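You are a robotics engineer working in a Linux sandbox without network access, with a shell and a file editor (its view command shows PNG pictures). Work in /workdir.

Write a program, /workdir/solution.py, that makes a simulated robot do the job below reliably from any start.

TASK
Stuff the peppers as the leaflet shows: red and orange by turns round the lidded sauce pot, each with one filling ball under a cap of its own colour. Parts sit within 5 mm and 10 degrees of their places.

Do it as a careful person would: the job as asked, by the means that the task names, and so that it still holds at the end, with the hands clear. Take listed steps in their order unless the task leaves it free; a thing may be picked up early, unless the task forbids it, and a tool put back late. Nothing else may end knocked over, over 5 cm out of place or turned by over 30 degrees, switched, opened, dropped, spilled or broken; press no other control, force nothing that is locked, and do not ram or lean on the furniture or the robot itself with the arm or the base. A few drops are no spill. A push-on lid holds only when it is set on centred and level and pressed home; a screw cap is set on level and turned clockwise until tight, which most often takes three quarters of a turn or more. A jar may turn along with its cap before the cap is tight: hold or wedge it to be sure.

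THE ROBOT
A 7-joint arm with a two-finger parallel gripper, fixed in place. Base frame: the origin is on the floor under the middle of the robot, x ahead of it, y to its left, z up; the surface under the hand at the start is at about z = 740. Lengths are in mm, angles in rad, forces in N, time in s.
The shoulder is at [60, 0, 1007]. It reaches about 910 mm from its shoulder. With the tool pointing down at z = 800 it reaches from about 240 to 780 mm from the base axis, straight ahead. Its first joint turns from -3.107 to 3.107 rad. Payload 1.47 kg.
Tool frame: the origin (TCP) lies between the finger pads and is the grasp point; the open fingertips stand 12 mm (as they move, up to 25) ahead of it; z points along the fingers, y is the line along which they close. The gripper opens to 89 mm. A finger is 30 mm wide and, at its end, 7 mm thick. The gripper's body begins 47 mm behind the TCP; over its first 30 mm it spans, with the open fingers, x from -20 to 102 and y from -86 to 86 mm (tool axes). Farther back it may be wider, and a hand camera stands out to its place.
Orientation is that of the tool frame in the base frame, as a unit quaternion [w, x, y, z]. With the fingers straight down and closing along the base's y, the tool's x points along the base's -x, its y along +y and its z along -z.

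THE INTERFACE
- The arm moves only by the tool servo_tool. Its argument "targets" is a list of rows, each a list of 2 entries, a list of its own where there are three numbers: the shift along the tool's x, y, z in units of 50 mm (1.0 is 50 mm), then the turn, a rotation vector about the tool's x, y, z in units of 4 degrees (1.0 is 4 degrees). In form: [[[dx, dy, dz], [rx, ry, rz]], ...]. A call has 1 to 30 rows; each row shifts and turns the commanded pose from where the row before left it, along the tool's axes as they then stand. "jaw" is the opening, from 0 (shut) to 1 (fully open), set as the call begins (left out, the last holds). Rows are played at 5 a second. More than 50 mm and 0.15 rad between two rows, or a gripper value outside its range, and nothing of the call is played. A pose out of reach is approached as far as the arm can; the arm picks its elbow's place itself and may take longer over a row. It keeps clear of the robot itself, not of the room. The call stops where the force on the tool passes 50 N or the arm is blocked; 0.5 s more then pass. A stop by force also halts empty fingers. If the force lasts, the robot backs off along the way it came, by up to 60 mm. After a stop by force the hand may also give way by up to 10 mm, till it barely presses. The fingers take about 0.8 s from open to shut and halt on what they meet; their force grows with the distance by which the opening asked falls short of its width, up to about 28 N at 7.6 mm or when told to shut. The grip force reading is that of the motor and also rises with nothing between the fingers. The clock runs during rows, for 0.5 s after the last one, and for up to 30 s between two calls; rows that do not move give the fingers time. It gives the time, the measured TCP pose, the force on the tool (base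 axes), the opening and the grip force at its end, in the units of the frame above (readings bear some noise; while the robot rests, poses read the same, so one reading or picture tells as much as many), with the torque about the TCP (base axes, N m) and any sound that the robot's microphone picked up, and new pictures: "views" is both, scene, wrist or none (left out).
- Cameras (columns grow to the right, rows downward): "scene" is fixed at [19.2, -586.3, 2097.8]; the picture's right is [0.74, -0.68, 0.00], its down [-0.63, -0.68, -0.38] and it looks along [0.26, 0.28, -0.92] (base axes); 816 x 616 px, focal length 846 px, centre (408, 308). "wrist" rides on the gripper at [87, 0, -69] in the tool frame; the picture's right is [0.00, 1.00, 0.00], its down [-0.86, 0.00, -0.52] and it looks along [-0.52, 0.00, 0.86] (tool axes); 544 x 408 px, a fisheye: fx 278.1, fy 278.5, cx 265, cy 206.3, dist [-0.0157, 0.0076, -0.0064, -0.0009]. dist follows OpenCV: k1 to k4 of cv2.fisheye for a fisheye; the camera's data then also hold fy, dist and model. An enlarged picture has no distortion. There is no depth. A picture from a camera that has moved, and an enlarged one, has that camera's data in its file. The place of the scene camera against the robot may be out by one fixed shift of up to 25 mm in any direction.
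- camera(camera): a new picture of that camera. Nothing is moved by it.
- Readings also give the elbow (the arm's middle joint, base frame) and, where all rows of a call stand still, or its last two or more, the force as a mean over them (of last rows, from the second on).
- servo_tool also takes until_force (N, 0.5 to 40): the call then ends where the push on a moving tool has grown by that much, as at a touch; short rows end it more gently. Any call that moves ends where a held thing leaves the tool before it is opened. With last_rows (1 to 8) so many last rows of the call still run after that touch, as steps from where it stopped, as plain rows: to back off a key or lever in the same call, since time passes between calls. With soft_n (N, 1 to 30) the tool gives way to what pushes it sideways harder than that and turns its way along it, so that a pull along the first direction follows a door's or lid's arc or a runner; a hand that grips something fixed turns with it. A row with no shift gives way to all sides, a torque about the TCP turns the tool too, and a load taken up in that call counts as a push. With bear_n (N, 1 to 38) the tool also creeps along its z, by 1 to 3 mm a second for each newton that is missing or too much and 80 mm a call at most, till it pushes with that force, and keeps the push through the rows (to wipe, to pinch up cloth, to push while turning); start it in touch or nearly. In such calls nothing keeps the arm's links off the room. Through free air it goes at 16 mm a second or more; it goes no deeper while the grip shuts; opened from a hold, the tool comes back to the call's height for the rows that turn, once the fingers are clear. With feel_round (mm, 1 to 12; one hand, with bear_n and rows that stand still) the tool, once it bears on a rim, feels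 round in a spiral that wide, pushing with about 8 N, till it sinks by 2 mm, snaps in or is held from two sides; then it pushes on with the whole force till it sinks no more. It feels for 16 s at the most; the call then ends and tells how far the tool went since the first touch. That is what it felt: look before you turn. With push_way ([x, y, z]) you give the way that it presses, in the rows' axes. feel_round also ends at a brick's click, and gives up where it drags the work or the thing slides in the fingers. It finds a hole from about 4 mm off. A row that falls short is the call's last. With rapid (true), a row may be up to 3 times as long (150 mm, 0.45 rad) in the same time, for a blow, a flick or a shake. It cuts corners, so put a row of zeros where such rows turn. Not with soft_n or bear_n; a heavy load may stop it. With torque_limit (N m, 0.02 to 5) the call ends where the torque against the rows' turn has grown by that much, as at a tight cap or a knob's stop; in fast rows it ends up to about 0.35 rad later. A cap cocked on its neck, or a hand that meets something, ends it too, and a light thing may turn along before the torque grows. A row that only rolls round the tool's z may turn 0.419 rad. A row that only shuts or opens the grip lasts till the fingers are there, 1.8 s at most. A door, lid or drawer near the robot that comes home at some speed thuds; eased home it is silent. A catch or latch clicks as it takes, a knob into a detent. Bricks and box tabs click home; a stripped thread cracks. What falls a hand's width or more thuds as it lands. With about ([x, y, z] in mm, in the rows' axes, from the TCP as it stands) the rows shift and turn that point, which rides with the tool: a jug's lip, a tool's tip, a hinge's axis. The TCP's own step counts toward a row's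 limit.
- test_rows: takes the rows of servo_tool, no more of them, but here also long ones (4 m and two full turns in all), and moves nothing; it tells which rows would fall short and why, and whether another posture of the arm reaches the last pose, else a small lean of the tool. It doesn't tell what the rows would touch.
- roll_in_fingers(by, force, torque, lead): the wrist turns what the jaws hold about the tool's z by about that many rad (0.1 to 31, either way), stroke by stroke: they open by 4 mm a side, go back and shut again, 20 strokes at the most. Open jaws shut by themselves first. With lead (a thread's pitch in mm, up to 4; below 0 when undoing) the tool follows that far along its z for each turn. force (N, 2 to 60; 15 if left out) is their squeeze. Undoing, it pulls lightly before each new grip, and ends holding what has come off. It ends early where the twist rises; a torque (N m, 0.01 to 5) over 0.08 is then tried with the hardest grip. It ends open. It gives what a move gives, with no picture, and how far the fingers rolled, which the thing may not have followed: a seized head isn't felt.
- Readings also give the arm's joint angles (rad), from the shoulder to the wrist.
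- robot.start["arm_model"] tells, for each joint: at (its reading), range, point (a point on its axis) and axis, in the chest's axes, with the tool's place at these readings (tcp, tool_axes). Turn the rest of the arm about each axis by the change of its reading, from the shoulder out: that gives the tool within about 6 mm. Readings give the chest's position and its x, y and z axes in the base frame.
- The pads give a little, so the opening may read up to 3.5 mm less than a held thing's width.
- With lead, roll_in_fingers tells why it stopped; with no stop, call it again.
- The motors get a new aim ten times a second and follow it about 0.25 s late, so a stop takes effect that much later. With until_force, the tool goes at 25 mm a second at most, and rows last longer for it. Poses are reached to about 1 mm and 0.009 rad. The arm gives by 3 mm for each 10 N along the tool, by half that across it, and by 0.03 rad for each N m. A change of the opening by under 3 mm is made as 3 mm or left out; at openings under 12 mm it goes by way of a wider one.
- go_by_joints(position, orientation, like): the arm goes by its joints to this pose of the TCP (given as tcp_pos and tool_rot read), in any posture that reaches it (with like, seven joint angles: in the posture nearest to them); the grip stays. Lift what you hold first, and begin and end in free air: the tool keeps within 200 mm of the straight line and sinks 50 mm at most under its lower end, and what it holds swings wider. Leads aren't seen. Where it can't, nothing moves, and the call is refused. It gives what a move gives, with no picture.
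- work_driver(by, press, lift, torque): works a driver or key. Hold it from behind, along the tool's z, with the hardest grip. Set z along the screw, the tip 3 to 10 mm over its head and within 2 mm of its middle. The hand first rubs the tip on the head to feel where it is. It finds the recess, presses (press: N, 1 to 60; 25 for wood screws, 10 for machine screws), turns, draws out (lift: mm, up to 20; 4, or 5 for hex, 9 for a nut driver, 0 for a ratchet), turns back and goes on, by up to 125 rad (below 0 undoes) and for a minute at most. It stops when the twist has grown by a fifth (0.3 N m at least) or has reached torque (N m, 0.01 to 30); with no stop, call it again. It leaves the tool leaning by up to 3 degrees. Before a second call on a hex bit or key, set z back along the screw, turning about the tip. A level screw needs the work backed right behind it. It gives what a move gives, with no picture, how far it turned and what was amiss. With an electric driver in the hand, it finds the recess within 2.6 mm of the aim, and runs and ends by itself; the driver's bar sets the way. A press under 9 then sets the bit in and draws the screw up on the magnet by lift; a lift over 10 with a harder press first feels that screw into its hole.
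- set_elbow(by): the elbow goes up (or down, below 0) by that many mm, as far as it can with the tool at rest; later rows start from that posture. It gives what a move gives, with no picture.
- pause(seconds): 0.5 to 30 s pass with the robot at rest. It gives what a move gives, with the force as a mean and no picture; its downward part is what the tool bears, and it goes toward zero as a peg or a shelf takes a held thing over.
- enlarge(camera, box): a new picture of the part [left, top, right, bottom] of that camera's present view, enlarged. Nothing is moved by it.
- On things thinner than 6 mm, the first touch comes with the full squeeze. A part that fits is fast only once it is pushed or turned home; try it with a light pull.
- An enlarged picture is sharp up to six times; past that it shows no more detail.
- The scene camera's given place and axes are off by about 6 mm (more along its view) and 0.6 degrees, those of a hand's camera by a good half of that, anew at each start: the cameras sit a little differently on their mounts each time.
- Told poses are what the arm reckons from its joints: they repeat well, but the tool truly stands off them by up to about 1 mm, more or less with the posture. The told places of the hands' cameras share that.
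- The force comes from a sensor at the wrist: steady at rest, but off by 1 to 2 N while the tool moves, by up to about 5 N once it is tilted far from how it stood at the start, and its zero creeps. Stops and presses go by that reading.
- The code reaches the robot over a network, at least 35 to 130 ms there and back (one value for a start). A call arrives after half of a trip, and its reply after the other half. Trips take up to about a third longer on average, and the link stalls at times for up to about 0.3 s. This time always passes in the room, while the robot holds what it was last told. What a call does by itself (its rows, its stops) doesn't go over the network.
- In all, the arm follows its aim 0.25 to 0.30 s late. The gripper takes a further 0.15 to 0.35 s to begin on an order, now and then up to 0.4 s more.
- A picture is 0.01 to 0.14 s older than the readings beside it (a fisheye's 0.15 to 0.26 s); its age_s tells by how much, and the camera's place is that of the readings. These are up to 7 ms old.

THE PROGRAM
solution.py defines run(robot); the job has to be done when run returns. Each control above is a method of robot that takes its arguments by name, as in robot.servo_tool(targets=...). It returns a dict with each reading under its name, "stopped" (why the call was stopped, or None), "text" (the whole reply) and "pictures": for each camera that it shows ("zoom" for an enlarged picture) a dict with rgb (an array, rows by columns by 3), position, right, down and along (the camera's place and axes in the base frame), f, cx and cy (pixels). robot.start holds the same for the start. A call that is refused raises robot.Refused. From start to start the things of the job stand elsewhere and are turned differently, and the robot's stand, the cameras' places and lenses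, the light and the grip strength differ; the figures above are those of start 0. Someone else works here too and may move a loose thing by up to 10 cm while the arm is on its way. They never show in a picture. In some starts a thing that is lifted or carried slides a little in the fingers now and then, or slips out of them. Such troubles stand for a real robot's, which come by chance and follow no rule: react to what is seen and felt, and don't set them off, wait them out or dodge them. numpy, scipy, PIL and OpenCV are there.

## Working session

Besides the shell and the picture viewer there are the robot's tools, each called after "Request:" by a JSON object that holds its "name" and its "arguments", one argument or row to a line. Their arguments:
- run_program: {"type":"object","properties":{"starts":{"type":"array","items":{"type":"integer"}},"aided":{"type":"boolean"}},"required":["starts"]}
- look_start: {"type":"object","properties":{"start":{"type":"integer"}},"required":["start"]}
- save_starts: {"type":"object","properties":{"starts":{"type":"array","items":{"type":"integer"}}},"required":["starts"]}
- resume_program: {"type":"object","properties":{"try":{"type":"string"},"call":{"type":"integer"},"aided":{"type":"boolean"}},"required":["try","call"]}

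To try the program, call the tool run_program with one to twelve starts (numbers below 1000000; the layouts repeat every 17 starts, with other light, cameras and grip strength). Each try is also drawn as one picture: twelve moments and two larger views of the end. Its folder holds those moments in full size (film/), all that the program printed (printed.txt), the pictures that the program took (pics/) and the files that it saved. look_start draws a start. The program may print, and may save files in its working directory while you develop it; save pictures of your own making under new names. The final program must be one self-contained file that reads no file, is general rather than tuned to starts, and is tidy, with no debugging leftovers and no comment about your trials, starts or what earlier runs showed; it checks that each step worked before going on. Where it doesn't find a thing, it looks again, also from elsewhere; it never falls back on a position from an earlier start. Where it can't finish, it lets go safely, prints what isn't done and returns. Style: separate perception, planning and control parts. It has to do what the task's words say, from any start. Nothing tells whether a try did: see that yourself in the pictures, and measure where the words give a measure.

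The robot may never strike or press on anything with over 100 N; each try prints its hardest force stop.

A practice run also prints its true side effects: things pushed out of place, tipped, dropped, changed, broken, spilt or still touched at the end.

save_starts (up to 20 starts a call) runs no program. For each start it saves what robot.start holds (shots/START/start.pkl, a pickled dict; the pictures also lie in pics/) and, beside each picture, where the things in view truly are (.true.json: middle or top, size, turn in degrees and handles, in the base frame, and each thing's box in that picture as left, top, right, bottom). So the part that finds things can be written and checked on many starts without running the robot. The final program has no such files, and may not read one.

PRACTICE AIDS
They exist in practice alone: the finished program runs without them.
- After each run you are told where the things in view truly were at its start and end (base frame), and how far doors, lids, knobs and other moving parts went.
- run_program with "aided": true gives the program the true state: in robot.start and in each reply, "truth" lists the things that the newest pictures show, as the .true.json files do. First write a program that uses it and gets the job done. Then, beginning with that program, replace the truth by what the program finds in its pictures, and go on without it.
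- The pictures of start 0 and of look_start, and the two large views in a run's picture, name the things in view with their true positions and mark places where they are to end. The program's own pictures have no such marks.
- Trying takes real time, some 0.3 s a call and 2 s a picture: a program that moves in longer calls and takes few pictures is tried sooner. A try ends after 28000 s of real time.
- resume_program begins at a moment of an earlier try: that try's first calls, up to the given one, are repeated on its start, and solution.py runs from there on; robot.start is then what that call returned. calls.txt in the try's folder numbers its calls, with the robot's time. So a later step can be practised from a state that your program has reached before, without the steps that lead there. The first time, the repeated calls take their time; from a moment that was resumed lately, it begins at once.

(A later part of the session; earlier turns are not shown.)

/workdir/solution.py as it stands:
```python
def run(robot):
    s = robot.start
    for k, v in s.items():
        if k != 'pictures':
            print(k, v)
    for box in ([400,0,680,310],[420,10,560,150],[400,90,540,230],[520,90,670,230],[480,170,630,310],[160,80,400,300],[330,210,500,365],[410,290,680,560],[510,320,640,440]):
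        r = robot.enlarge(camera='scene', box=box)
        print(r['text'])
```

View /workdir/pics/m1.png

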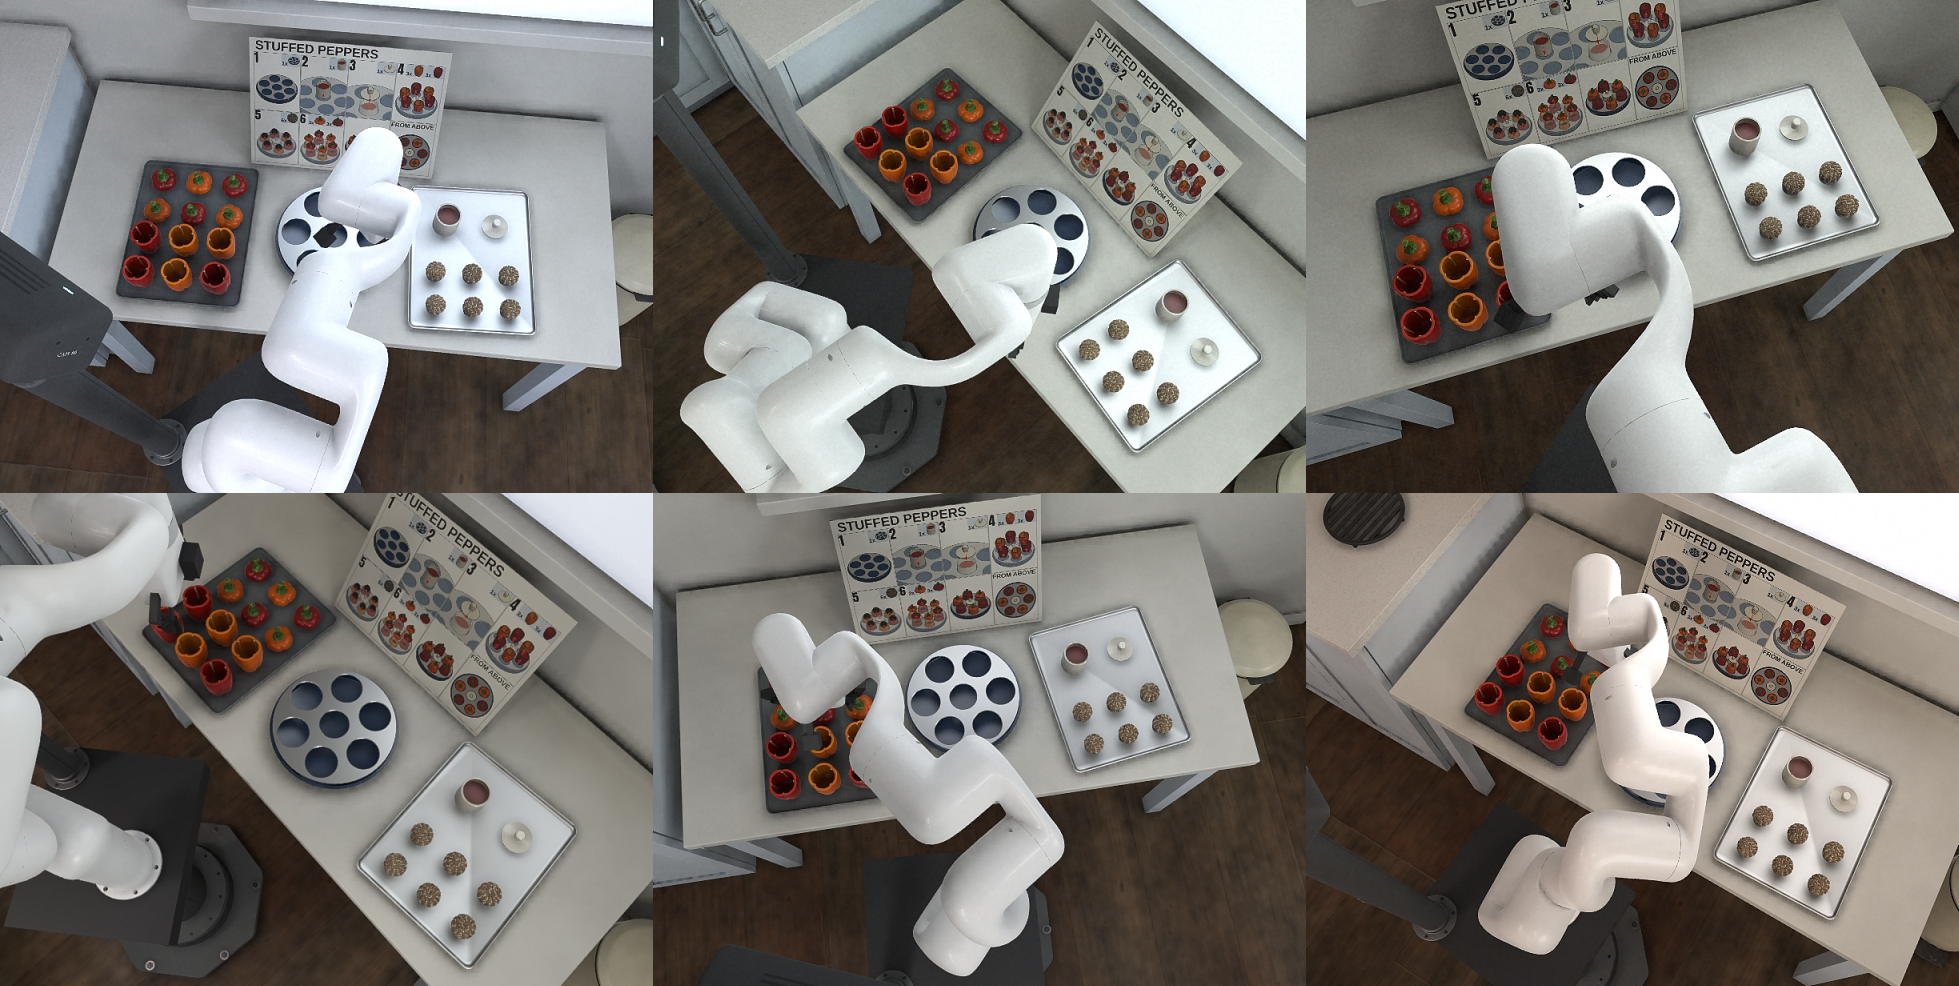

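View /workdir/pics/m2.png

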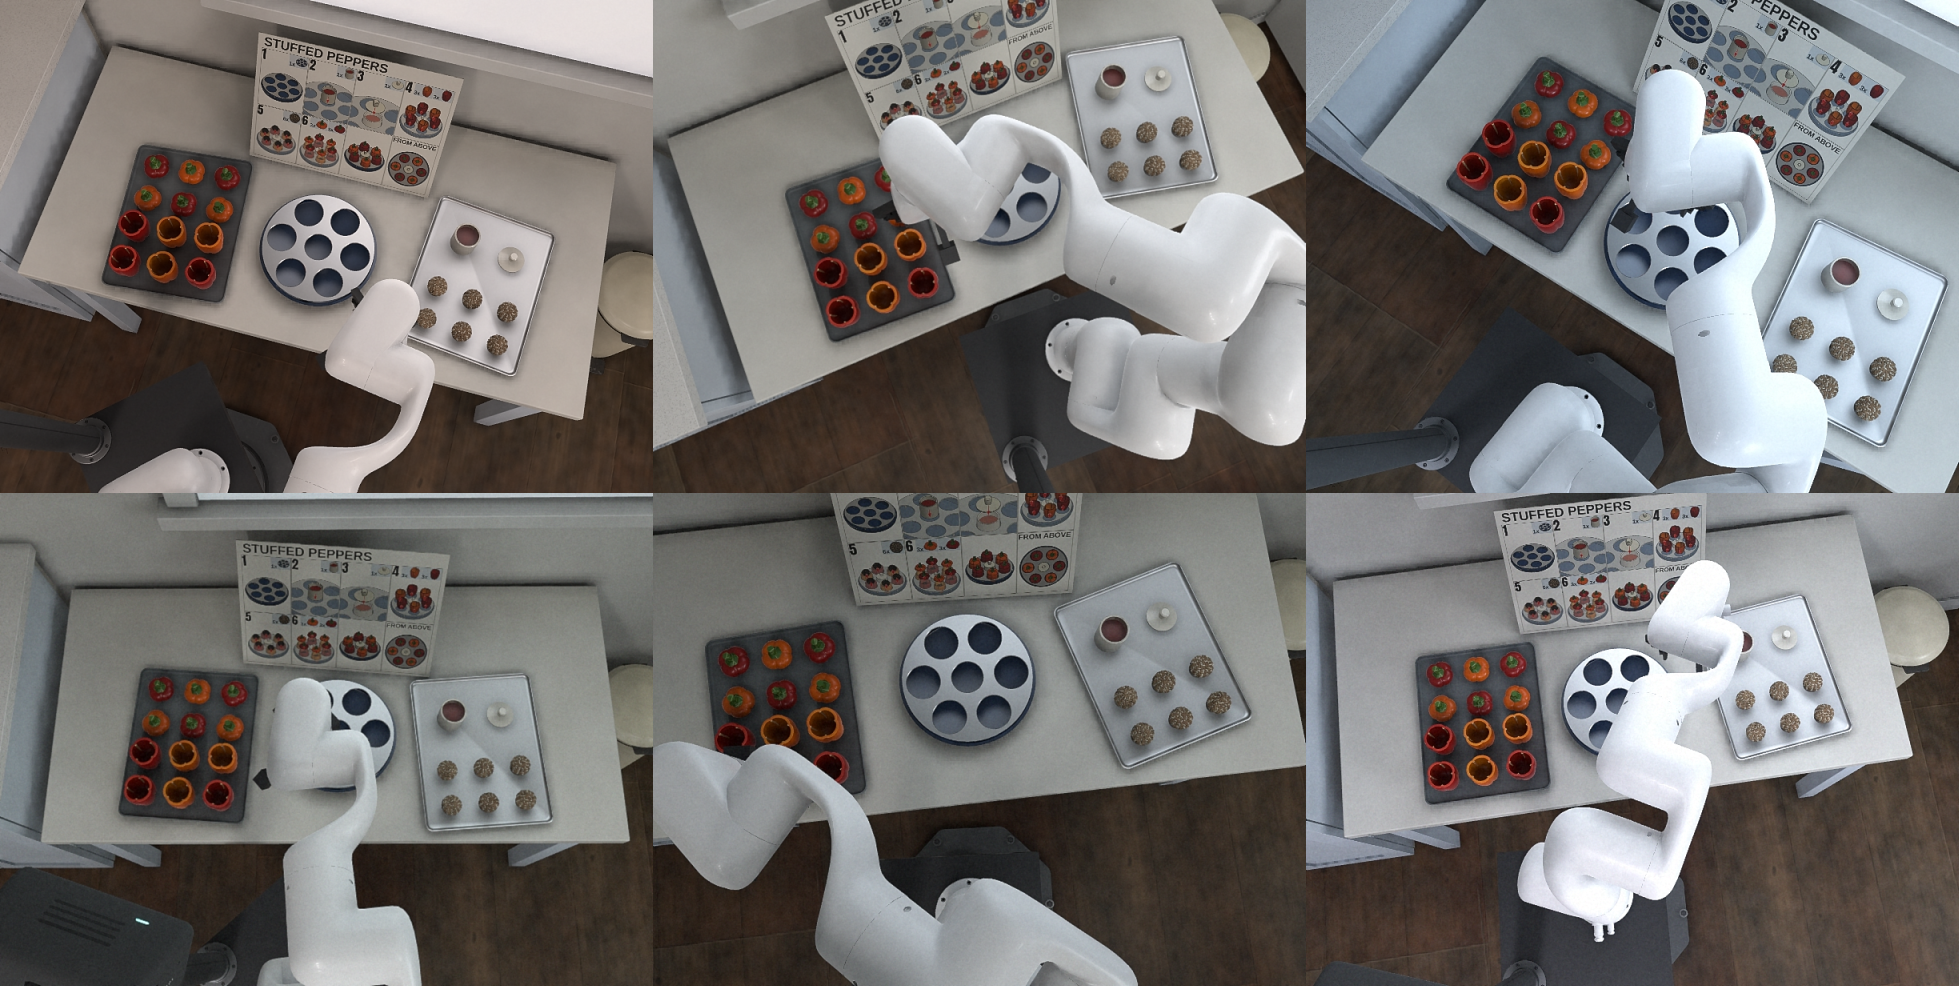

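View /workdir/pics/m3.png

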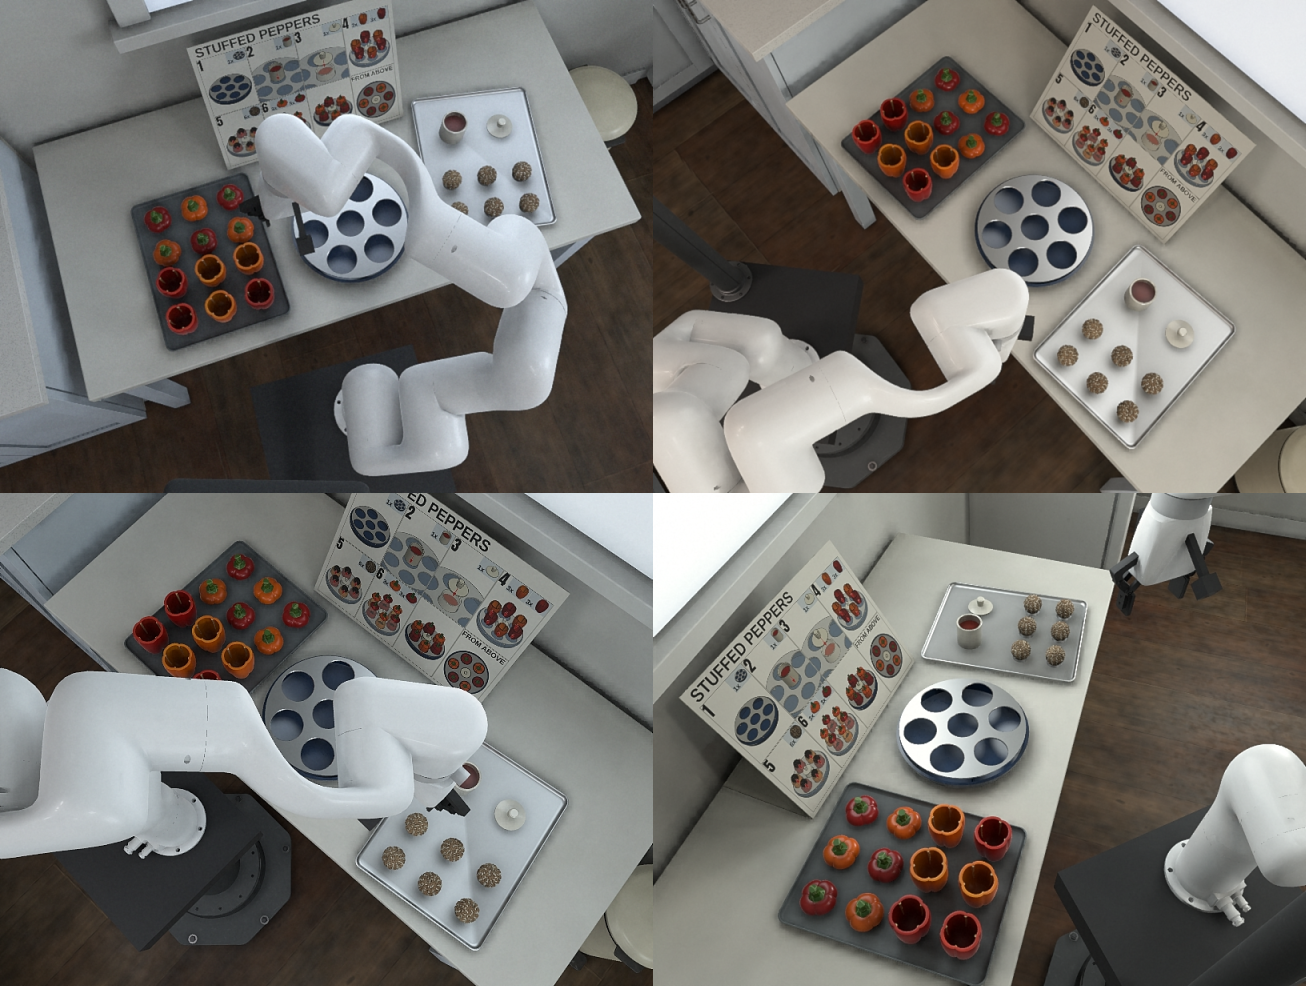

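View /workdir/pics/mw.png

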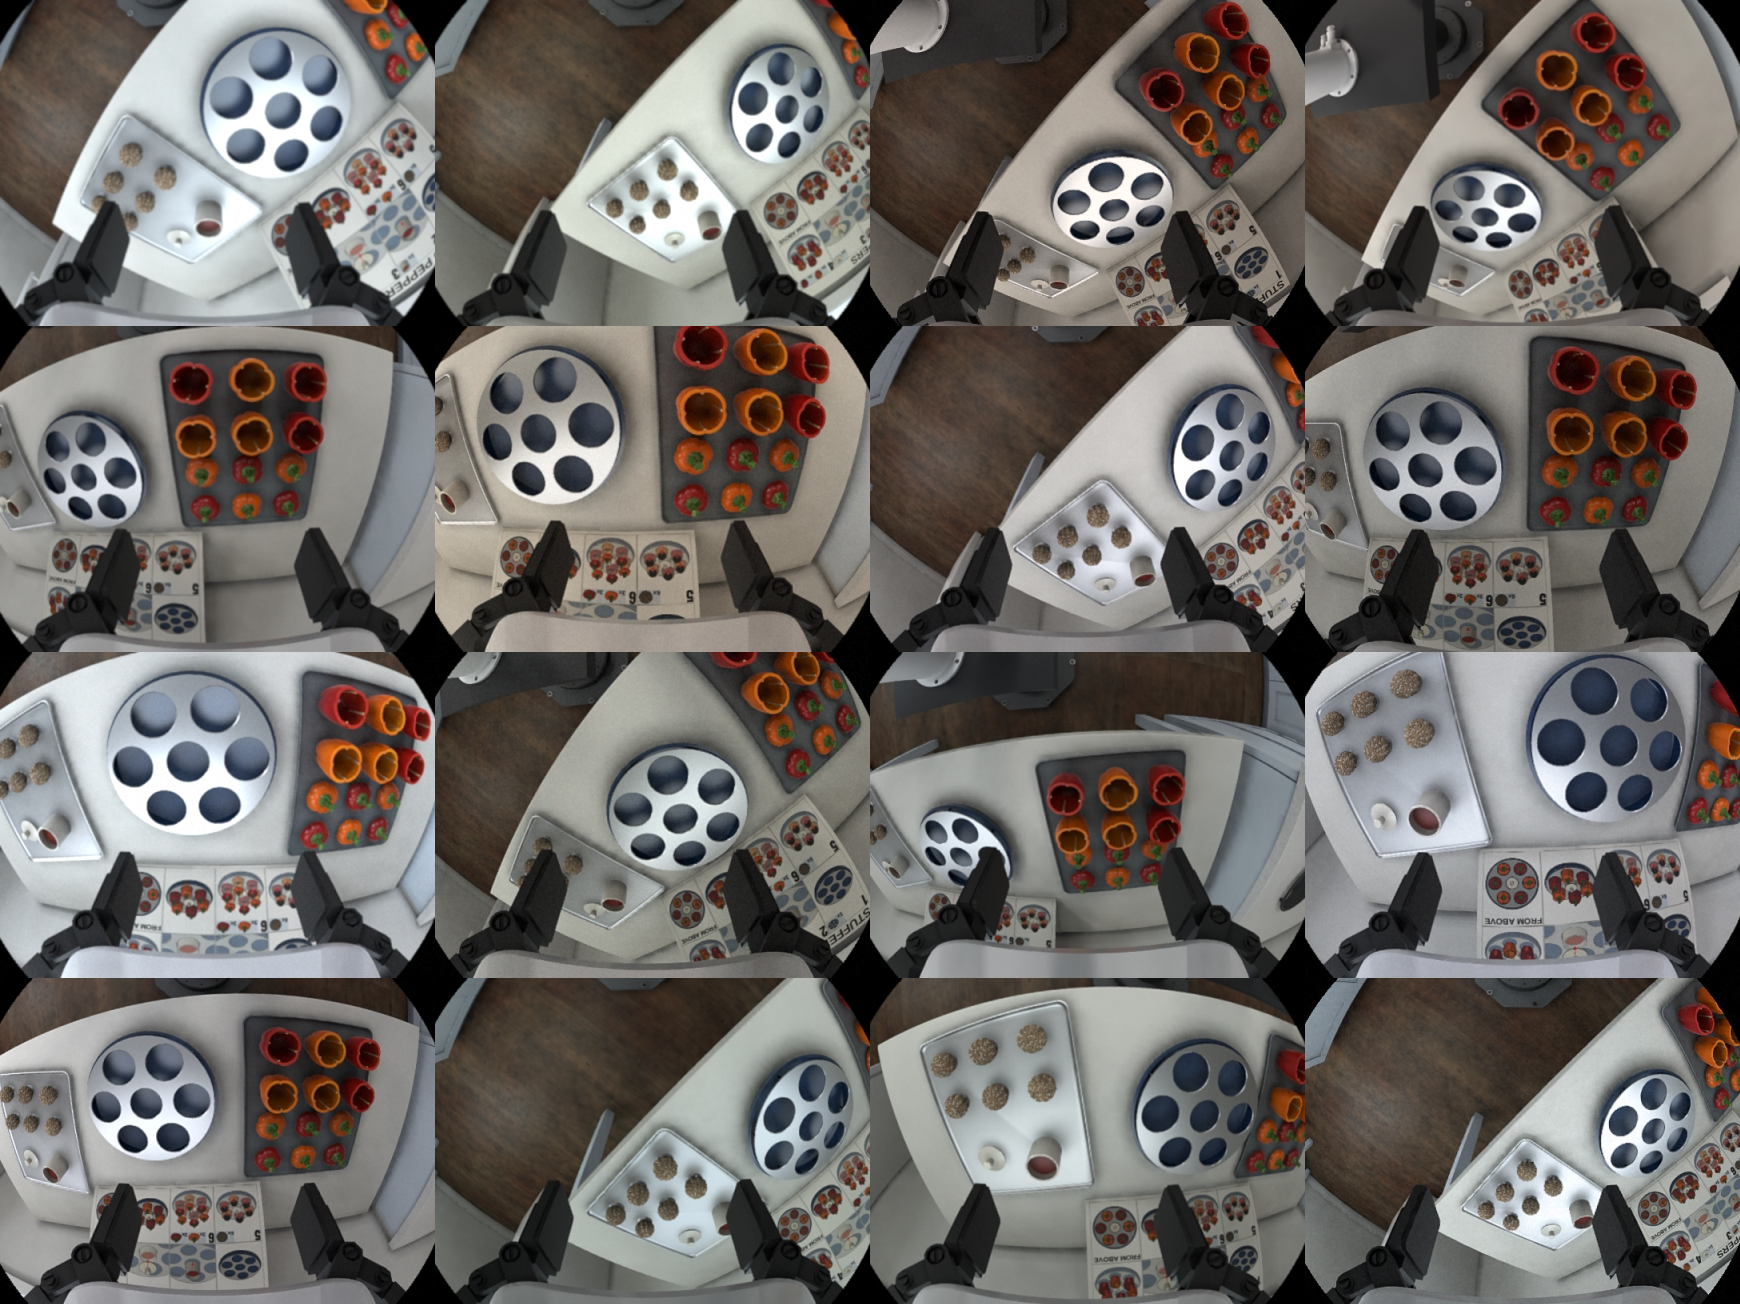

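```bash
cd /workdir; cat > /tmp/m.py <<'E'
import pickle, numpy as np, cv2, json
for i in range(17):
    t=json.load(open(f'shots/{i}/pics/000_scene.true.json'))['things']+json.load(open(f'shots/{i}/pics/000_wrist.true.json'))['things']
    s=pickle.load(open(f'shots/{i}/start.pkl','rb'))
    r=[x for x in t if 'roaster' in x['name']][0]
    out=[]
    a=np.radians(r['yaw']); R=np.array([[np.cos(a),np.sin(a)],[-np.sin(a),np.cos(a)]])
    for k in ('hollow','cap','ball'):
        P=np.array(sorted(set(tuple(x['centre'][:2]) for x in t if k in x['name'])))
        d=np.hypot(P[:,0]-60,P[:,1]); az=np.degrees(np.arctan2(P[:,1],P[:,0]-60))
        out.append(f"{k} n{len(P)} r {d.min():.0f}-{d.max():.0f} az {az.min():.0f}..{az.max():.0f} loc {np.round(R@(P.mean(0)-r['centre'][:2]))}")
    print(i,r['centre'][:2],r['yaw'],' | '.join(out), np.round(s['joint angles'],1))
print(s['pictures']['wrist'].keys(), s.keys())
E
python3 /tmp/m.py; cat runs/002_start0/calls.txt | head -5; cat runs/002_start0/pics/003_zoom.json
```

```text
0 [440.0, -166.0] -90.0 hollow n5 r 231-367 az 12..45 loc [-315. -129.] | cap n5 r 389-509 az 8..31 loc [-309.   32.] | ball n5 r 480-623 az -65..-51 loc [301. -91.] [ 0.4  0.   0.1  2.  -0.   1.2 -2.7]
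1 [421.0, 328.0] -41.0 hollow n5 r 399-557 az 76..93 loc [-336.  -96.] | cap n5 r 547-689 az 66..83 loc [-320.   64.] | ball n5 r 451-565 az -2..15 loc [ 289. -103.] [ 0.9 -0.2 -0.3  2.1 -0.1  1.2 -2.5]
2 [411.0, 318.0] -39.0 hollow n5 r 396-550 az 77..95 loc [-346.  -82.] | cap n5 r 546-684 az 68..85 loc [-334.   78.] | ball n5 r 504-609 az -3..14 loc [324. -68.] [ 1.4 -0.9 -0.8  2.1 -0.6  1.7 -2.4]
3 [450.0, 352.0] -45.0 hollow n5 r 429-574 az 70..88 loc [-308. -112.] | cap n5 r 582-714 az 63..79 loc [-306.   49.] | ball n5 r 527-638 az -1..15 loc [336. -59.] [ 1.  -0.5 -0.   2.3 -0.   1.3 -2.1]
4 [412.0, 306.0] -42.0 hollow n5 r 393-547 az 74..92 loc [-328.  -79.] | cap n5 r 542-681 az 65..82 loc [-314.   81.] | ball n5 r 492-616 az -4..12 loc [333. -63.] [ 1.3 -0.3  0.   2.1  0.   1.3 -1.8]
5 [490.0, -19.0] -86.0 hollow n5 r 340-504 az 36..54 loc [-327. -106.] | cap n5 r 483-631 az 23..41 loc [-309.   54.] | ball n5 r 419-555 az -53..-36 loc [ 318. -107.] [ 0.9 -0.2 -0.3  2.1 -0.1  1.3 -2.5]
6 [447.0, -19.0] -86.0 hollow n5 r 340-504 az 36..54 loc [-324.  -63.] | cap n5 r 483-631 az 23..41 loc [-306.   97.] | ball n5 r 405-530 az -53..-35 loc [306. -71.] [ 1.7 -0.6 -1.2  2.1 -0.5  1.3 -2.4]
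7 [488.0, 320.0] -42.0 hollow n5 r 416-544 az 64..84 loc [-323. -104.] | cap n5 r 573-691 az 61..77 loc [-322.   57.] | ball n5 r 567-673 az -3..12 loc [325. -66.] [ 1.6 -0.8 -1.1  2.1 -0.7  1.5 -2.4]
8 [429.0, 35.0] -86.0 hollow n5 r 333-510 az 47..62 loc [-317.  -92.] | cap n5 r 457-619 az 28..47 loc [-291.   66.] | ball n5 r 379-480 az -52..-30 loc [308. -56.] [ 1.  -0.5 -0.4  2.3 -0.2  1.2 -2.4]
9 [433.0, 35.0] -87.0 hollow n5 r 372-542 az 42..57 loc [-318.  -55.] | cap n5 r 506-662 az 27..45 loc [-303.  105.] | ball n5 r 394-521 az -52..-33 loc [346. -52.] [ 1.5 -0.8 -1.   2.2 -0.7  1.4 -2.4]
10 [397.0, 364.0] -43.0 hollow n5 r 426-595 az 82..96 loc [-339. -111.] | cap n5 r 562-716 az 69..85 loc [-316.   49.] | ball n5 r 422-536 az -1..18 loc [ 302. -113.] [ 0.9 -0.3  0.   2.2  0.   1.3 -2.2]
11 [489.0, -15.0] -86.0 hollow n5 r 358-524 az 41..58 loc [-361. -115.] | cap n5 r 498-648 az 28..46 loc [-353.   46.] | ball n5 r 454-600 az -53..-39 loc [361. -97.] [ 0.9 -0.5  0.   2.3  0.   1.3 -2.2]
12 [464.0, -66.0] -89.0 hollow n5 r 314-469 az 28..50 loc [-317.  -97.] | cap n5 r 463-602 az 18..37 loc [-308.   63.] | ball n5 r 474-614 az -56..-41 loc [344. -55.] [-0.4  0.  -0.1  2.   0.   1.2  2.7]
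13 [440.0, -73.0] -88.0 hollow n5 r 314-469 az 28..50 loc [-325.  -67.] | cap n5 r 463-602 az 18..37 loc [-313.   93.] | ball n5 r 465-571 az -55..-37 loc [299. -20.] [ 1.4 -0.9 -0.8  2.2 -0.6  1.6 -2.4]
14 [522.0, 353.0] -42.0 hollow n5 r 464-595 az 64..82 loc [-335.  -99.] | cap n5 r 621-741 az 60..75 loc [-327.   61.] | ball n5 r 559-676 az -0..14 loc [302. -99.] [ 1.6 -0.7 -1.1  2.2 -0.6  1.4 -2.5]
15 [409.0, -67.0] -90.0 hollow n5 r 259-421 az 30..53 loc [-297.  -96.] | cap n5 r 406-548 az 16..38 loc [-284.   64.] | ball n5 r 417-560 az -62..-47 loc [332. -72.] [-0.7 -0.2 -0.   2.1 -0.   1.2  2.4]
16 [488.0, 247.0] -44.0 hollow n5 r 349-480 az 59..82 loc [-312. -106.] | cap n5 r 508-626 az 54..73 loc [-303.   54.] | ball n5 r 530-664 az -9..5 loc [313. -78.] [ 1.2 -0.9 -0.8  2.2 -0.7  1.7 -2.6]
dict_keys(['position', 'right', 'down', 'along', 'f', 'cx', 'cy', 'fy', 'dist', 'model', 'age_s', 'rgb']) dict_keys(['stopped', 'text', 'clock', 'tcp_pos', 'tool_rot', 'wrist_force', 'torque', 'opening', 'grasp_force', 'joint angles', 'elbow', 'chest position', 'chest axes', 'pictures', 'arm_model'])
1 0.1 s enlarge
2 0.2 s enlarge
3 0.2 s enlarge
4 0.3 s enlarge
5 0.4 s enlarge
{"position": [19.2, -586.3, 2097.8], "right": [0.7354, -0.6776, 0.0], "down": [-0.6258, -0.6791, -0.3836], "along": [0.2599, 0.2821, -0.9235], "f": 3723.4, "cx": 135.2, "cy": 959.2, "age_s": 0.036}
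```

```bash
mkdir -p /workdir/dev; cd /workdir; cat > dev/base.py <<'E'
import numpy as np, cv2, math, pickle
from scipy.spatial.transform import Rotation as Rot
def pose(r):
    q=r['tool_rot']; return np.array(r['tcp_pos'],float), Rot.from_quat([q[1],q[2],q[3],q[0]]).as_matrix()
def down(yaw_deg, pitch=0):
    a=math.radians(yaw_deg)
    x=np.array([math.cos(a),math.sin(a),0]); z=np.array([0,0,-1.]); R=np.column_stack([x,np.cross(z,x),z])
    return R@Rot.from_rotvec([0,math.radians(pitch),0]).as_matrix()
class A:
    def __init__(s,robot):
        s.robot=robot; s.r=robot.start; s.p,s.R=pose(s.r)
    def rows(s,p,R,step=40,turn=0.14):
        rv=Rot.from_matrix(s.R.T@R).as_rotvec(); d=np.array(p,float)-s.p
        n=max(1,math.ceil(np.linalg.norm(d)/step),math.ceil(np.linalg.norm(rv)/turn))
        out=[];Rc=s.R
        for i in range(n):
            out.append([(Rc.T@d/n/50).tolist(),(np.degrees(rv)/n/4).tolist()]); Rc=Rc@Rot.from_rotvec(rv/n).as_matrix()
        return out
    def move(s,p,R=None,step=40,still=1,**k):
        R=s.R if R is None else R
        rows=s.rows(p,R,step)+[[[0,0,0],[0,0,0]]]*still
        while rows:
            s.r=s.robot.servo_tool(targets=rows[:30],**k); rows=rows[30:]
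            if s.r['stopped']: break
        s.p,s.R=np.array(p,float),R
        pm,Rm=pose(s.r)
        print('move',np.round(p,1),'err',np.round(pm-s.p,2),np.round(Rot.from_matrix(R.T@Rm).as_rotvec(),4),'q',np.round(s.r['joint angles'],2),'F',s.r['wrist_force'],'op',s.r['opening'],s.r['grasp_force'],'t',s.r['clock'],s.r['stopped'])
        if s.r['stopped']: print(s.r['text']); s.p,s.R=pm,Rm
        return s.r
    def jaw(s,mm,n=4,**k):
        s.r=s.robot.servo_tool(targets=[[[0,0,0],[0,0,0]]]*n,jaw=min(1,mm/89),**k)
        print('jaw',mm,s.r['opening'],s.r['grasp_force'],s.r['wrist_force'],s.r['tcp_pos'],s.r['clock'],s.r['stopped']); return s.r
    def joints(s,p,R,like=None):
        q=Rot.from_matrix(R).as_quat(); k={} if like is None else dict(like=like)
        s.r=s.robot.go_by_joints(position=list(map(float,p)),orientation=[q[3],q[0],q[1],q[2]],**k)
        s.p,s.R=np.array(p,float),R; print('joints',s.r['text'])
def zoom_at(robot,pic,cam,P,half):
    uv=project(pic,np.array([P],float))[0]
    return robot.enlarge(camera=cam,box=[int(uv[0]-half*4/3),int(uv[1]-half),int(uv[0]+half*4/3),int(uv[1]+half)])
def project(c,P):
    M=np.array([c['right'],c['down'],c['along']]); X=(P-np.array(c['position']))@M.T
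    if c.get('model')=='fisheye':
        r=np.hypot(X[...,0],X[...,1])+1e-9; t=np.arctan2(r,X[...,2]); k=c['dist']
        td=t*(1+k[0]*t**2+k[1]*t**4+k[2]*t**6+k[3]*t**8)
        return np.stack([c['cx']+c['f']*td*X[...,0]/r,c['cy']+c['fy']*td*X[...,1]/r],-1)
    return np.stack([c['cx']+c['f']*X[...,0]/X[...,2],c['cy']+c['f']*X[...,1]/X[...,2]],-1)
E
cat dev/base.py > solution.py; cat >> solution.py <<'E'
def run(robot):
    a=A(robot)
    r=a.move([560,-166,1000],down(180-45),views='both')
    print(r['text']); print({k:v for k,v in r['pictures']['wrist'].items() if k!='rgb'})
    r=a.move([560,-166,1000],down(90))
    r=a.move([560,-200,1000],down(0))
    r=a.move([500,-260,950],down(0,70),views='both')
    for box in ([100,50,440,305],[220,100,420,250],[120,100,320,250]):
        z=robot.enlarge(camera='wrist',box=box); print(z['text'], {k:v for k,v in z['pictures']['zoom'].items() if k!='rgb'}, z['pictures']['zoom']['rgb'].shape)
    r=a.move([440,-166,950],down(0))
    r=a.move([440,-166,900],down(0),views='both')
    r=a.move([400,141,860],down(0),views='wrist')
    r=a.move([300,136,860],down(0),views='wrist')
    r=a.move([440,-100,950],down(0))
    r=a.move([480,-440,880],down(0),views='both')
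    a.jaw(60,views='wrist');a.jaw(40,views='wrist');a.jaw(15,views='wrist');a.jaw(0,views='wrist')
E
```

```text
(no output)
```

Request:
{"name": "run_program", "arguments": {
  "starts": [0]
}}

```text
start 0: the program ran to its end; ended at 32 s after 17 calls; force stops 0; side effects: none; picture: runs/003_start0/film.png
truly, at the start (base frame, mm): pepper roaster middle [440.0, -166.0, 758.0], turned -90.0 degrees; red hollow pepper middle [275.0, 213.0, 777.0], turned -86.0 degrees; red pepper cap middle [440.0, 141.0, 767.0], turned -86.0 degrees; filling ball middle [315.0, -407.0, 765.0], turned -86.0 degrees; orange hollow pepper middle [281.0, 131.0, 777.0], turned -49.0 degrees; orange pepper cap middle [435.0, 223.0, 767.0], turned -33.0 degrees; filling ball middle [321.0, -485.0, 765.0], turned -25.0 degrees; red hollow pepper middle [286.0, 49.0, 777.0], turned -12.0 degrees; red pepper cap middle [515.0, 228.0, 767.0], turned 20.0 degrees; filling ball middle [326.0, -563.0, 765.0], turned 36.0 degrees; orange hollow pepper middle [360.0, 136.0, 777.0], turned 25.0 degrees; orange pepper cap middle [445.0, 59.0, 767.0], turned 73.0 degrees; filling ball middle [390.0, -402.0, 765.0], turned 97.0 degrees; red hollow pepper middle [355.0, 218.0, 777.0], turned 62.0 degrees; red pepper cap middle [525.0, 64.0, 767.0], turned 126.0 degrees; filling ball middle [395.0, -479.0, 765.0], turned 158.0 degrees
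truly, at the end (base frame, mm): pepper roaster middle [440.0, -166.0, 758.0], turned -90.0 degrees; red pepper cap middle [440.0, 141.0, 767.0], turned -86.0 degrees; filling ball middle [315.0, -407.0, 765.0], turned -86.0 degrees; orange hollow pepper middle [281.0, 131.0, 777.0], turned -49.0 degrees; orange pepper cap middle [435.0, 223.0, 767.0], turned -33.0 degrees; filling ball middle [321.0, -485.0, 765.0], turned -25.0 degrees; red hollow pepper middle [286.0, 49.0, 777.0], turned -12.0 degrees; red pepper cap middle [515.0, 228.0, 767.0], turned 20.0 degrees; filling ball middle [326.0, -563.0, 765.0], turned 36.0 degrees; orange hollow pepper middle [360.0, 136.0, 777.0], turned 25.0 degrees; orange pepper cap middle [445.0, 59.0, 767.0], turned 73.0 degrees; filling ball middle [390.0, -402.0, 765.0], turned 97.0 degrees; red hollow pepper middle [355.0, 218.0, 777.0], turned 62.0 degrees; red pepper cap middle [525.0, 64.0, 767.0], turned 126.0 degrees; filling ball middle [395.0, -479.0, 765.0], turned 158.0 degrees; orange hollow pepper middle [366.0, 54.0, 777.0], turned 99.0 degrees
3 -0.3] [ 0.0014  0.0014 -0.0028] q [-0.03  0.18 -0.32  1.74  0.06  1.24 -1.94] F [-0.1, 0.0, 0.2] op 88.8 0.1 t 5.3 None
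move [ 560 -200 1000] err [-0.4  0.1 -0.4] [0.002 0.002 0.002] q [ 0.02  0.23 -0.45  1.69  0.11  1.25 -0.46] F [0.0, -0.2, 0.2] op 88.8 0.1 t 8.5 None
move [ 500 -260  950] err [-0.8 -0.6  0. ] [-0.0016  0.0037 -0.0011] q [ 0.31 -0.13 -1.04  2.5   2.01  0.7  -2.53] F [-0.7, 0.6, -0.1] op 88.8 0.0 t 11.1 None
1.19 times; it has an f, cx and cy of its own {'position': array([ 464.6, -259.8, 1056.5]), 'right': array([-0.0027, -1.    ,  0.0026]), 'down': array([-7.767e-01,  4.000e-04, -6.299e-01]), 'along': array([ 0.6299, -0.0037, -0.7767]), 'f': 332.1, 'cx': 260.7, 'cy': 325.5, 'age_s': 0.252} (544, 544, 3)
2.33 times; it has an f, cx and cy of its own {'position': array([ 464.7, -259.7, 1056.5]), 'right': array([-0.0026, -1.    ,  0.0027]), 'down': array([-7.768e-01,  2.000e-04, -6.298e-01]), 'along': array([ 0.6298, -0.0037, -0.7768]), 'f': 648.2, 'cx': 111.4, 'cy': 362.1, 'age_s': 0.232} (544, 544, 3)
2.37 times; it has an f, cx and cy of its own {'position': array([ 464.7, -259.7, 1056.5]), 'right': array([-0.0024, -1.    ,  0.0027]), 'down': array([-7.769e-01,  1.000e-04, -6.297e-01]), 'along': array([ 0.6297, -0.0037, -0.7769]), 'f': 659.4, 'cx': 404.3, 'cy': 361.9, 'age_s': 0.245} (544, 544, 3)
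move [ 440 -166  950] err [ 0.4 -0.5 -1.2] [0. 0. 0.] q [-0.31 -0.16 -0.1   2.27 -0.02  1.03 -0.4 ] F [0.1, 0.2, 0.0] op 88.8 0.1 t 14.0 None
move [ 440 -166  900] err [-0.2 -0.7 -0.8] [0.002 0.    0.   ] q [-0.3  -0.09 -0.11  2.35 -0.01  0.88 -0.4 ] F [0.1, -0.2, 0.0] op 88.8 0.0 t 15.2 None
move [400 141 860] err [-0.4  0.5 -0.1] [ 0.     0.    -0.002] q [ 0.04 -0.18  0.35  2.56  0.09  0.75  0.32] F [0.1, 0.0, 0.0] op 88.8 0.1 t 17.6 None
move [300 136 860] err [ 0.  -0.6 -0.5] [0.002 0.002 0.   ] q [ 0.18 -0.56  0.36  2.86  0.26  0.83  0.32] F [0.1, -0.1, -0.1] op 88.8 0.0 t 19.1 None
move [ 440 -100  950] err [ 0.1 -0.8 -0.7] [0.002 0.    0.   ] q [-0.16 -0.24 -0.09  2.34 -0.02  1.04 -0.24] F [-0.1, -0.1, -0.1] op 88.8 0.1 t 21.6 None
move [ 480 -440  880] err [-1.1 -0.8 -1.6] [0.002 0.    0.   ] q [-0.56  0.57 -0.32  1.54  0.2   1.06 -0.93] F [0.1, 0.0, 0.1] op 88.8 0.0 t 24.2 None
jaw 60 60.0 0.1 [0.0, 0.0, 0.2] [479.0, -440.4, 878.5] 26.3 None
jaw 40 40.0 0.3 [0.0, 0.0, 0.2] [479.0, -440.4, 878.5] 28.1 None
jaw 15 14.8 0.2 [0.1, 0.0, 0.2] [479.0, -440.4, 878.5] 30.1 None
jaw 0 0.0 22.8 [0.0, 0.1, 0.1] [479.0, -440.4, 878.5] 32.0 None
```

```bash
cd /workdir; head -20 runs/003_start0/printed.txt | cut -c1-400; ls runs/003_start0/pics | grep png | tr '\n' ' '; cat > dev/mont.py <<'E'
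import sys, cv2, numpy as np
out,n,sc=sys.argv[1],int(sys.argv[2]),float(sys.argv[3])
L=[cv2.imread(f) for f in sys.argv[4:]]
L=[cv2.resize(x,None,fx=sc,fy=sc,interpolation=cv2.INTER_AREA if sc<1 else cv2.INTER_CUBIC) for x in L]
h=max(x.shape[0] for x in L); w=max(x.shape[1] for x in L)
L=[cv2.copyMakeBorder(x,0,h-x.shape[0],0,w-x.shape[1],cv2.BORDER_CONSTANT) for x in L]
for x,f in zip(L,sys.argv[4:]): cv2.putText(x,f.split('/')[-1][:-4],(3,12),0,0.45,(0,255,255),1)
while len(L)%n: L.append(np.zeros_like(L[0]))
cv2.imwrite(out,np.vstack([np.hstack(L[i:i+n]) for i in range(0,len(L),n)]))
E
cd runs/003_start0/pics; python3 /workdir/dev/mont.py /workdir/pics/a.png 3 1 $(ls *wrist.png | tail -n +3)
```

```text
move [ 560 -166 1000] err [-0.1 -0.6 -0.6] [-0.0026 -0.0011 -0.0014] q [-0.07  0.18 -0.27  1.74  0.05  1.23 -2.72] F [0.0, 0.1, -0.1] op 88.8 0.0 t 3.2 None
clock: 3.2
tcp_pos: [559.9, -166.6, 999.4]
tool_rot: [0.001, 0.382, 0.924, 0.001]
wrist_force: [0.0, 0.1, -0.1]
torque: [-0.02, 0.0, 0.0]
opening: 88.8
grasp_force: 0.0
joint angles: [-0.072, 0.176, -0.274, 1.74, 0.052, 1.23, -2.716]
elbow: [160.0, -20.9, 1286.9]
joints allow a turn about the tool's z of: [6.283, -0.349]
chest position: [-0.1, 0.1, 1006.9]
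chest axes: [[1.0, 0.0, 0.0], [0.0, 1.0, 0.0], [0.0, 0.0, 1.0]]
{'position': array([ 499.2, -104.7, 1070.1]), 'right': array([0.7066, 0.7077, 0.0021]), 'down': array([ 0.604 , -0.6047,  0.5191]), 'along': array([ 0.3686, -0.3656, -0.8547]), 'f': 278.1, 'cx': 265.0, 'cy': 206.3, 'fy': 278.5, 'dist': array([-0.0157,  0.0076, -0.0064, -0.0009]), 'model': 'fisheye', 'age_s': 0.231}
move [ 560 -166 1000] err [-0.5  0.3 -0.3] [ 0.0014  0.0014 -0.0028] q [-0.03  0.18 -0.32  1.74  0.06  1.24 -1.94] F [-0.1, 0.0, 0.2] op 88.8 0.1 t 5.3 None
move [ 560 -200 1000] err [-0.4  0.1 -0.4] [0.002 0.002 0.002] q [ 0.02  0.23 -0.45  1.69  0.11  1.25 -0.46] F [0.0, -0.2, 0.2] op 88.8 0.1 t 8.5 None
move [ 500 -260  950] err [-0.8 -0.6  0. ] [-0.0016  0.0037 -0.0011] q [ 0.31 -0.13 -1.04  2.5   2.01  0.7  -2.53] F [-0.7, 0.6, -0.1] op 88.8 0.0 t 11.1 None
1.19 times; it has an f, cx and cy of its own {'position': array([ 464.6, -259.8, 1056.5]), 'right': array([-0.0027, -1.    ,  0.0026]), 'down': array([-7.767e-01,  4.000e-04, -6.299e-01]), 'along': array([ 0.6299, -0.0037, -0.7767]), 'f': 332.1, 'cx': 260.7, 'cy': 325.5, 'age_s': 0.252} (544, 544, 3)
2.33 times; it has an f, cx and cy of its own {'position': array([ 464.7, -259.7, 1056.5]), 'right': array([-0.0026, -1.    ,  0.0027]), 'down': array([-7.768e-01,  2.000e-04, -6.298e-01]), 'along': array([ 0.6298, -0.0037, -0.7768]), 'f': 648.2, 'cx': 111.4, 'cy': 362.1, 'age_s': 0.232} (544, 544, 3)
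2.37 times; it has an f, cx and cy of its own {'position': array([ 464.7, -259.7, 1056.5]), 'right': array([-0.0024, -1.    ,  0.0027]), 'down': array([-7.769e-01,  1.000e-04, -6.297e-01]), 'along': array([ 0.6297, -0.0037, -0.7769]), 'f': 659.4, 'cx': 404.3, 'cy': 361.9, 'age_s': 0.245} (544, 544, 3)
000_scene.png 000_wrist.png 001_scene.png 001_wrist.png 005_scene.png 005_wrist.png 006_zoom.png 007_zoom.png 008_zoom.png 010_scene.png 010_wrist.png 011_wrist.png 012_wrist.png 015_scene.png 015_wrist.png 016_wrist.png 017_wrist.png 018_wrist.png 020_wrist.png 
```

View /workdir/pics/a.png

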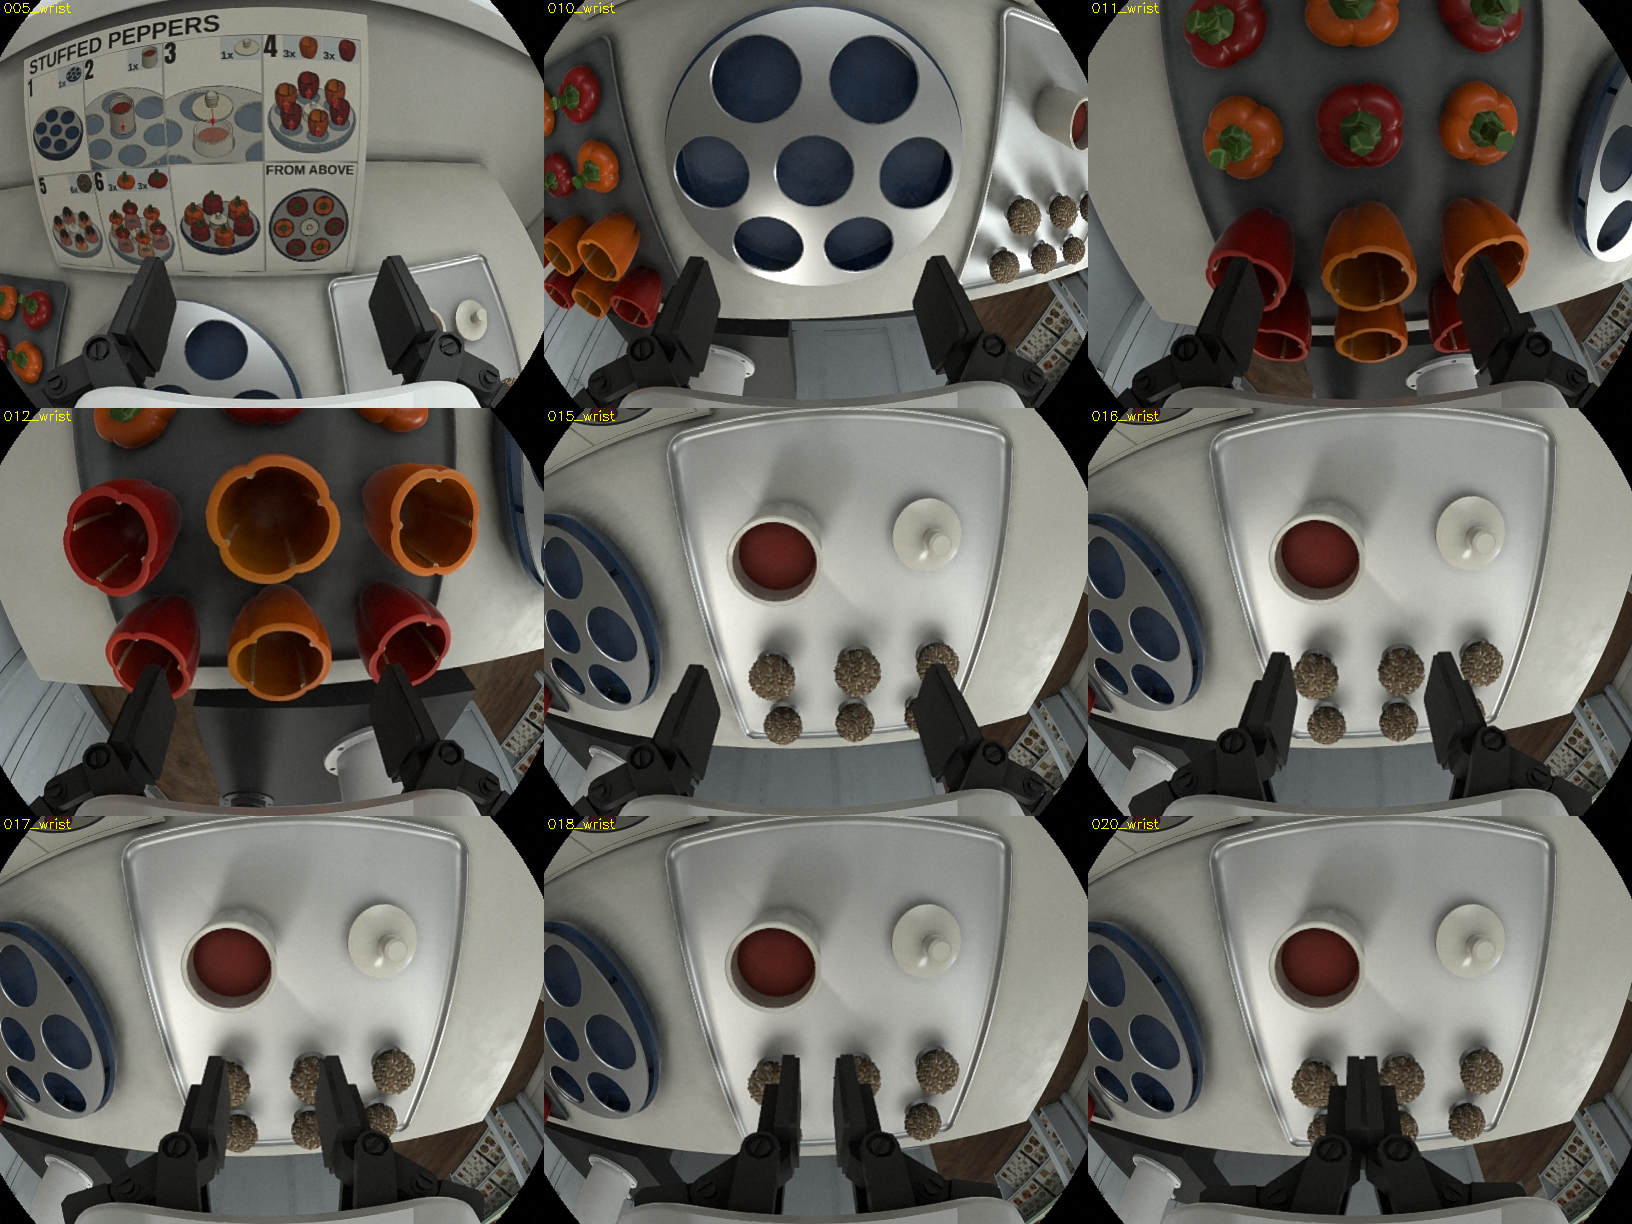

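View /workdir/runs/003_start0/pics/007_zoom.png

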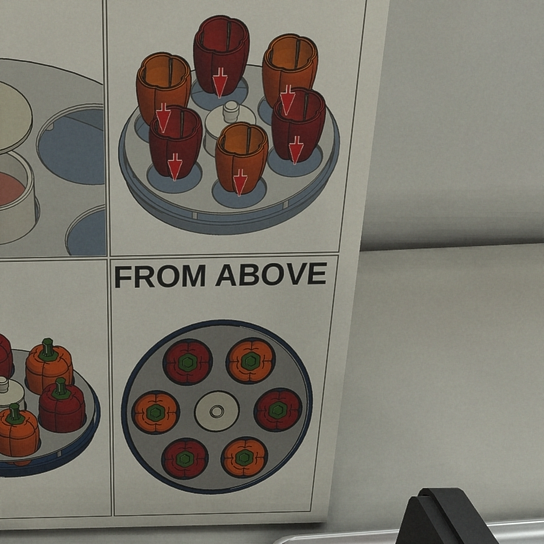

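```bash
cd /workdir; cat >> dev/base.py <<'E'
LOG=[]
def keep(r,tag):
    LOG.append(dict(tag=tag,**{k:r.get(k) for k in ('tcp_pos','tool_rot','opening','pictures','joint angles')}))
def dump():
    pickle.dump(LOG,open('log.pkl','wb'))
def over(a,P,yaw,h,back=0,pitch=0,tag='',**k):
    R=down(yaw,pitch); p=np.array([P[0],P[1],h])-R[:,0]*back
    r=a.move(p,R,still=2,views='wrist'); keep(r,tag); return r
E
cat dev/base.py > solution.py; cat >> solution.py <<'E'
def run(robot):
    a=A(robot)
    C=[440,-166]
    a.move([440,0,1000],down(120))
    over(a,C,100,930,0,tag='cal');over(a,C,50,880,0,tag='cal');over(a,C,0,930,0,tag='cal');over(a,C,0,860,0,tag='cal')
    over(a,C,-60,900,0,tag='cal');over(a,C,-120,900,0,tag='cal');over(a,C,-30,1000,60,20,tag='cal');over(a,C,0,830,-60,0,tag='cal')
    r=a.move([580,-300,930],down(0,75),views='wrist')
    z=zoom_at(robot,r['pictures']['wrist'],'wrist',[660,-300,810],60)
    a.move([480,-300,950],down(0))
    pot=[503,-401];lid=[509,-495]
    for yaw,h,b in ((0,880,30),(0,830,-20),(-60,830,-20),(-120,840,0)):
        over(a,pot,yaw,h,b,tag='pot')
    for yaw,h,b in ((-120,840,0),(-90,800,-30),(-30,800,-30),(-30,850,40)):
        r=over(a,lid,yaw,h,b,tag='lid')
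        keep(zoom_at(robot,r['pictures']['wrist'],'wrist',lid+[755],70),'lidz')
    a.move([450,-300,950],down(0))
    a.move([450,100,950],down(0))
    cap=[515,228]
    for yaw,h,b in ((20,860,50),(20,815,-50),(110,815,-50),(65,790,-90)):
        r=over(a,cap,yaw,h,b,tag='cap')
        keep(zoom_at(robot,r['pictures']['wrist'],'wrist',cap+[765],70),'capz')
    a.move([500,280,900],down(65))
    pep=[355,218]
    for yaw,h,b in ((62,880,50),(90,840,-30),(90,790,-90)):
        r=over(a,pep,yaw,h,b,tag='pep')
        keep(zoom_at(robot,r['pictures']['wrist'],'wrist',pep+[785],90),'pepz')
    dump()
E
```

```text
(no output)
```

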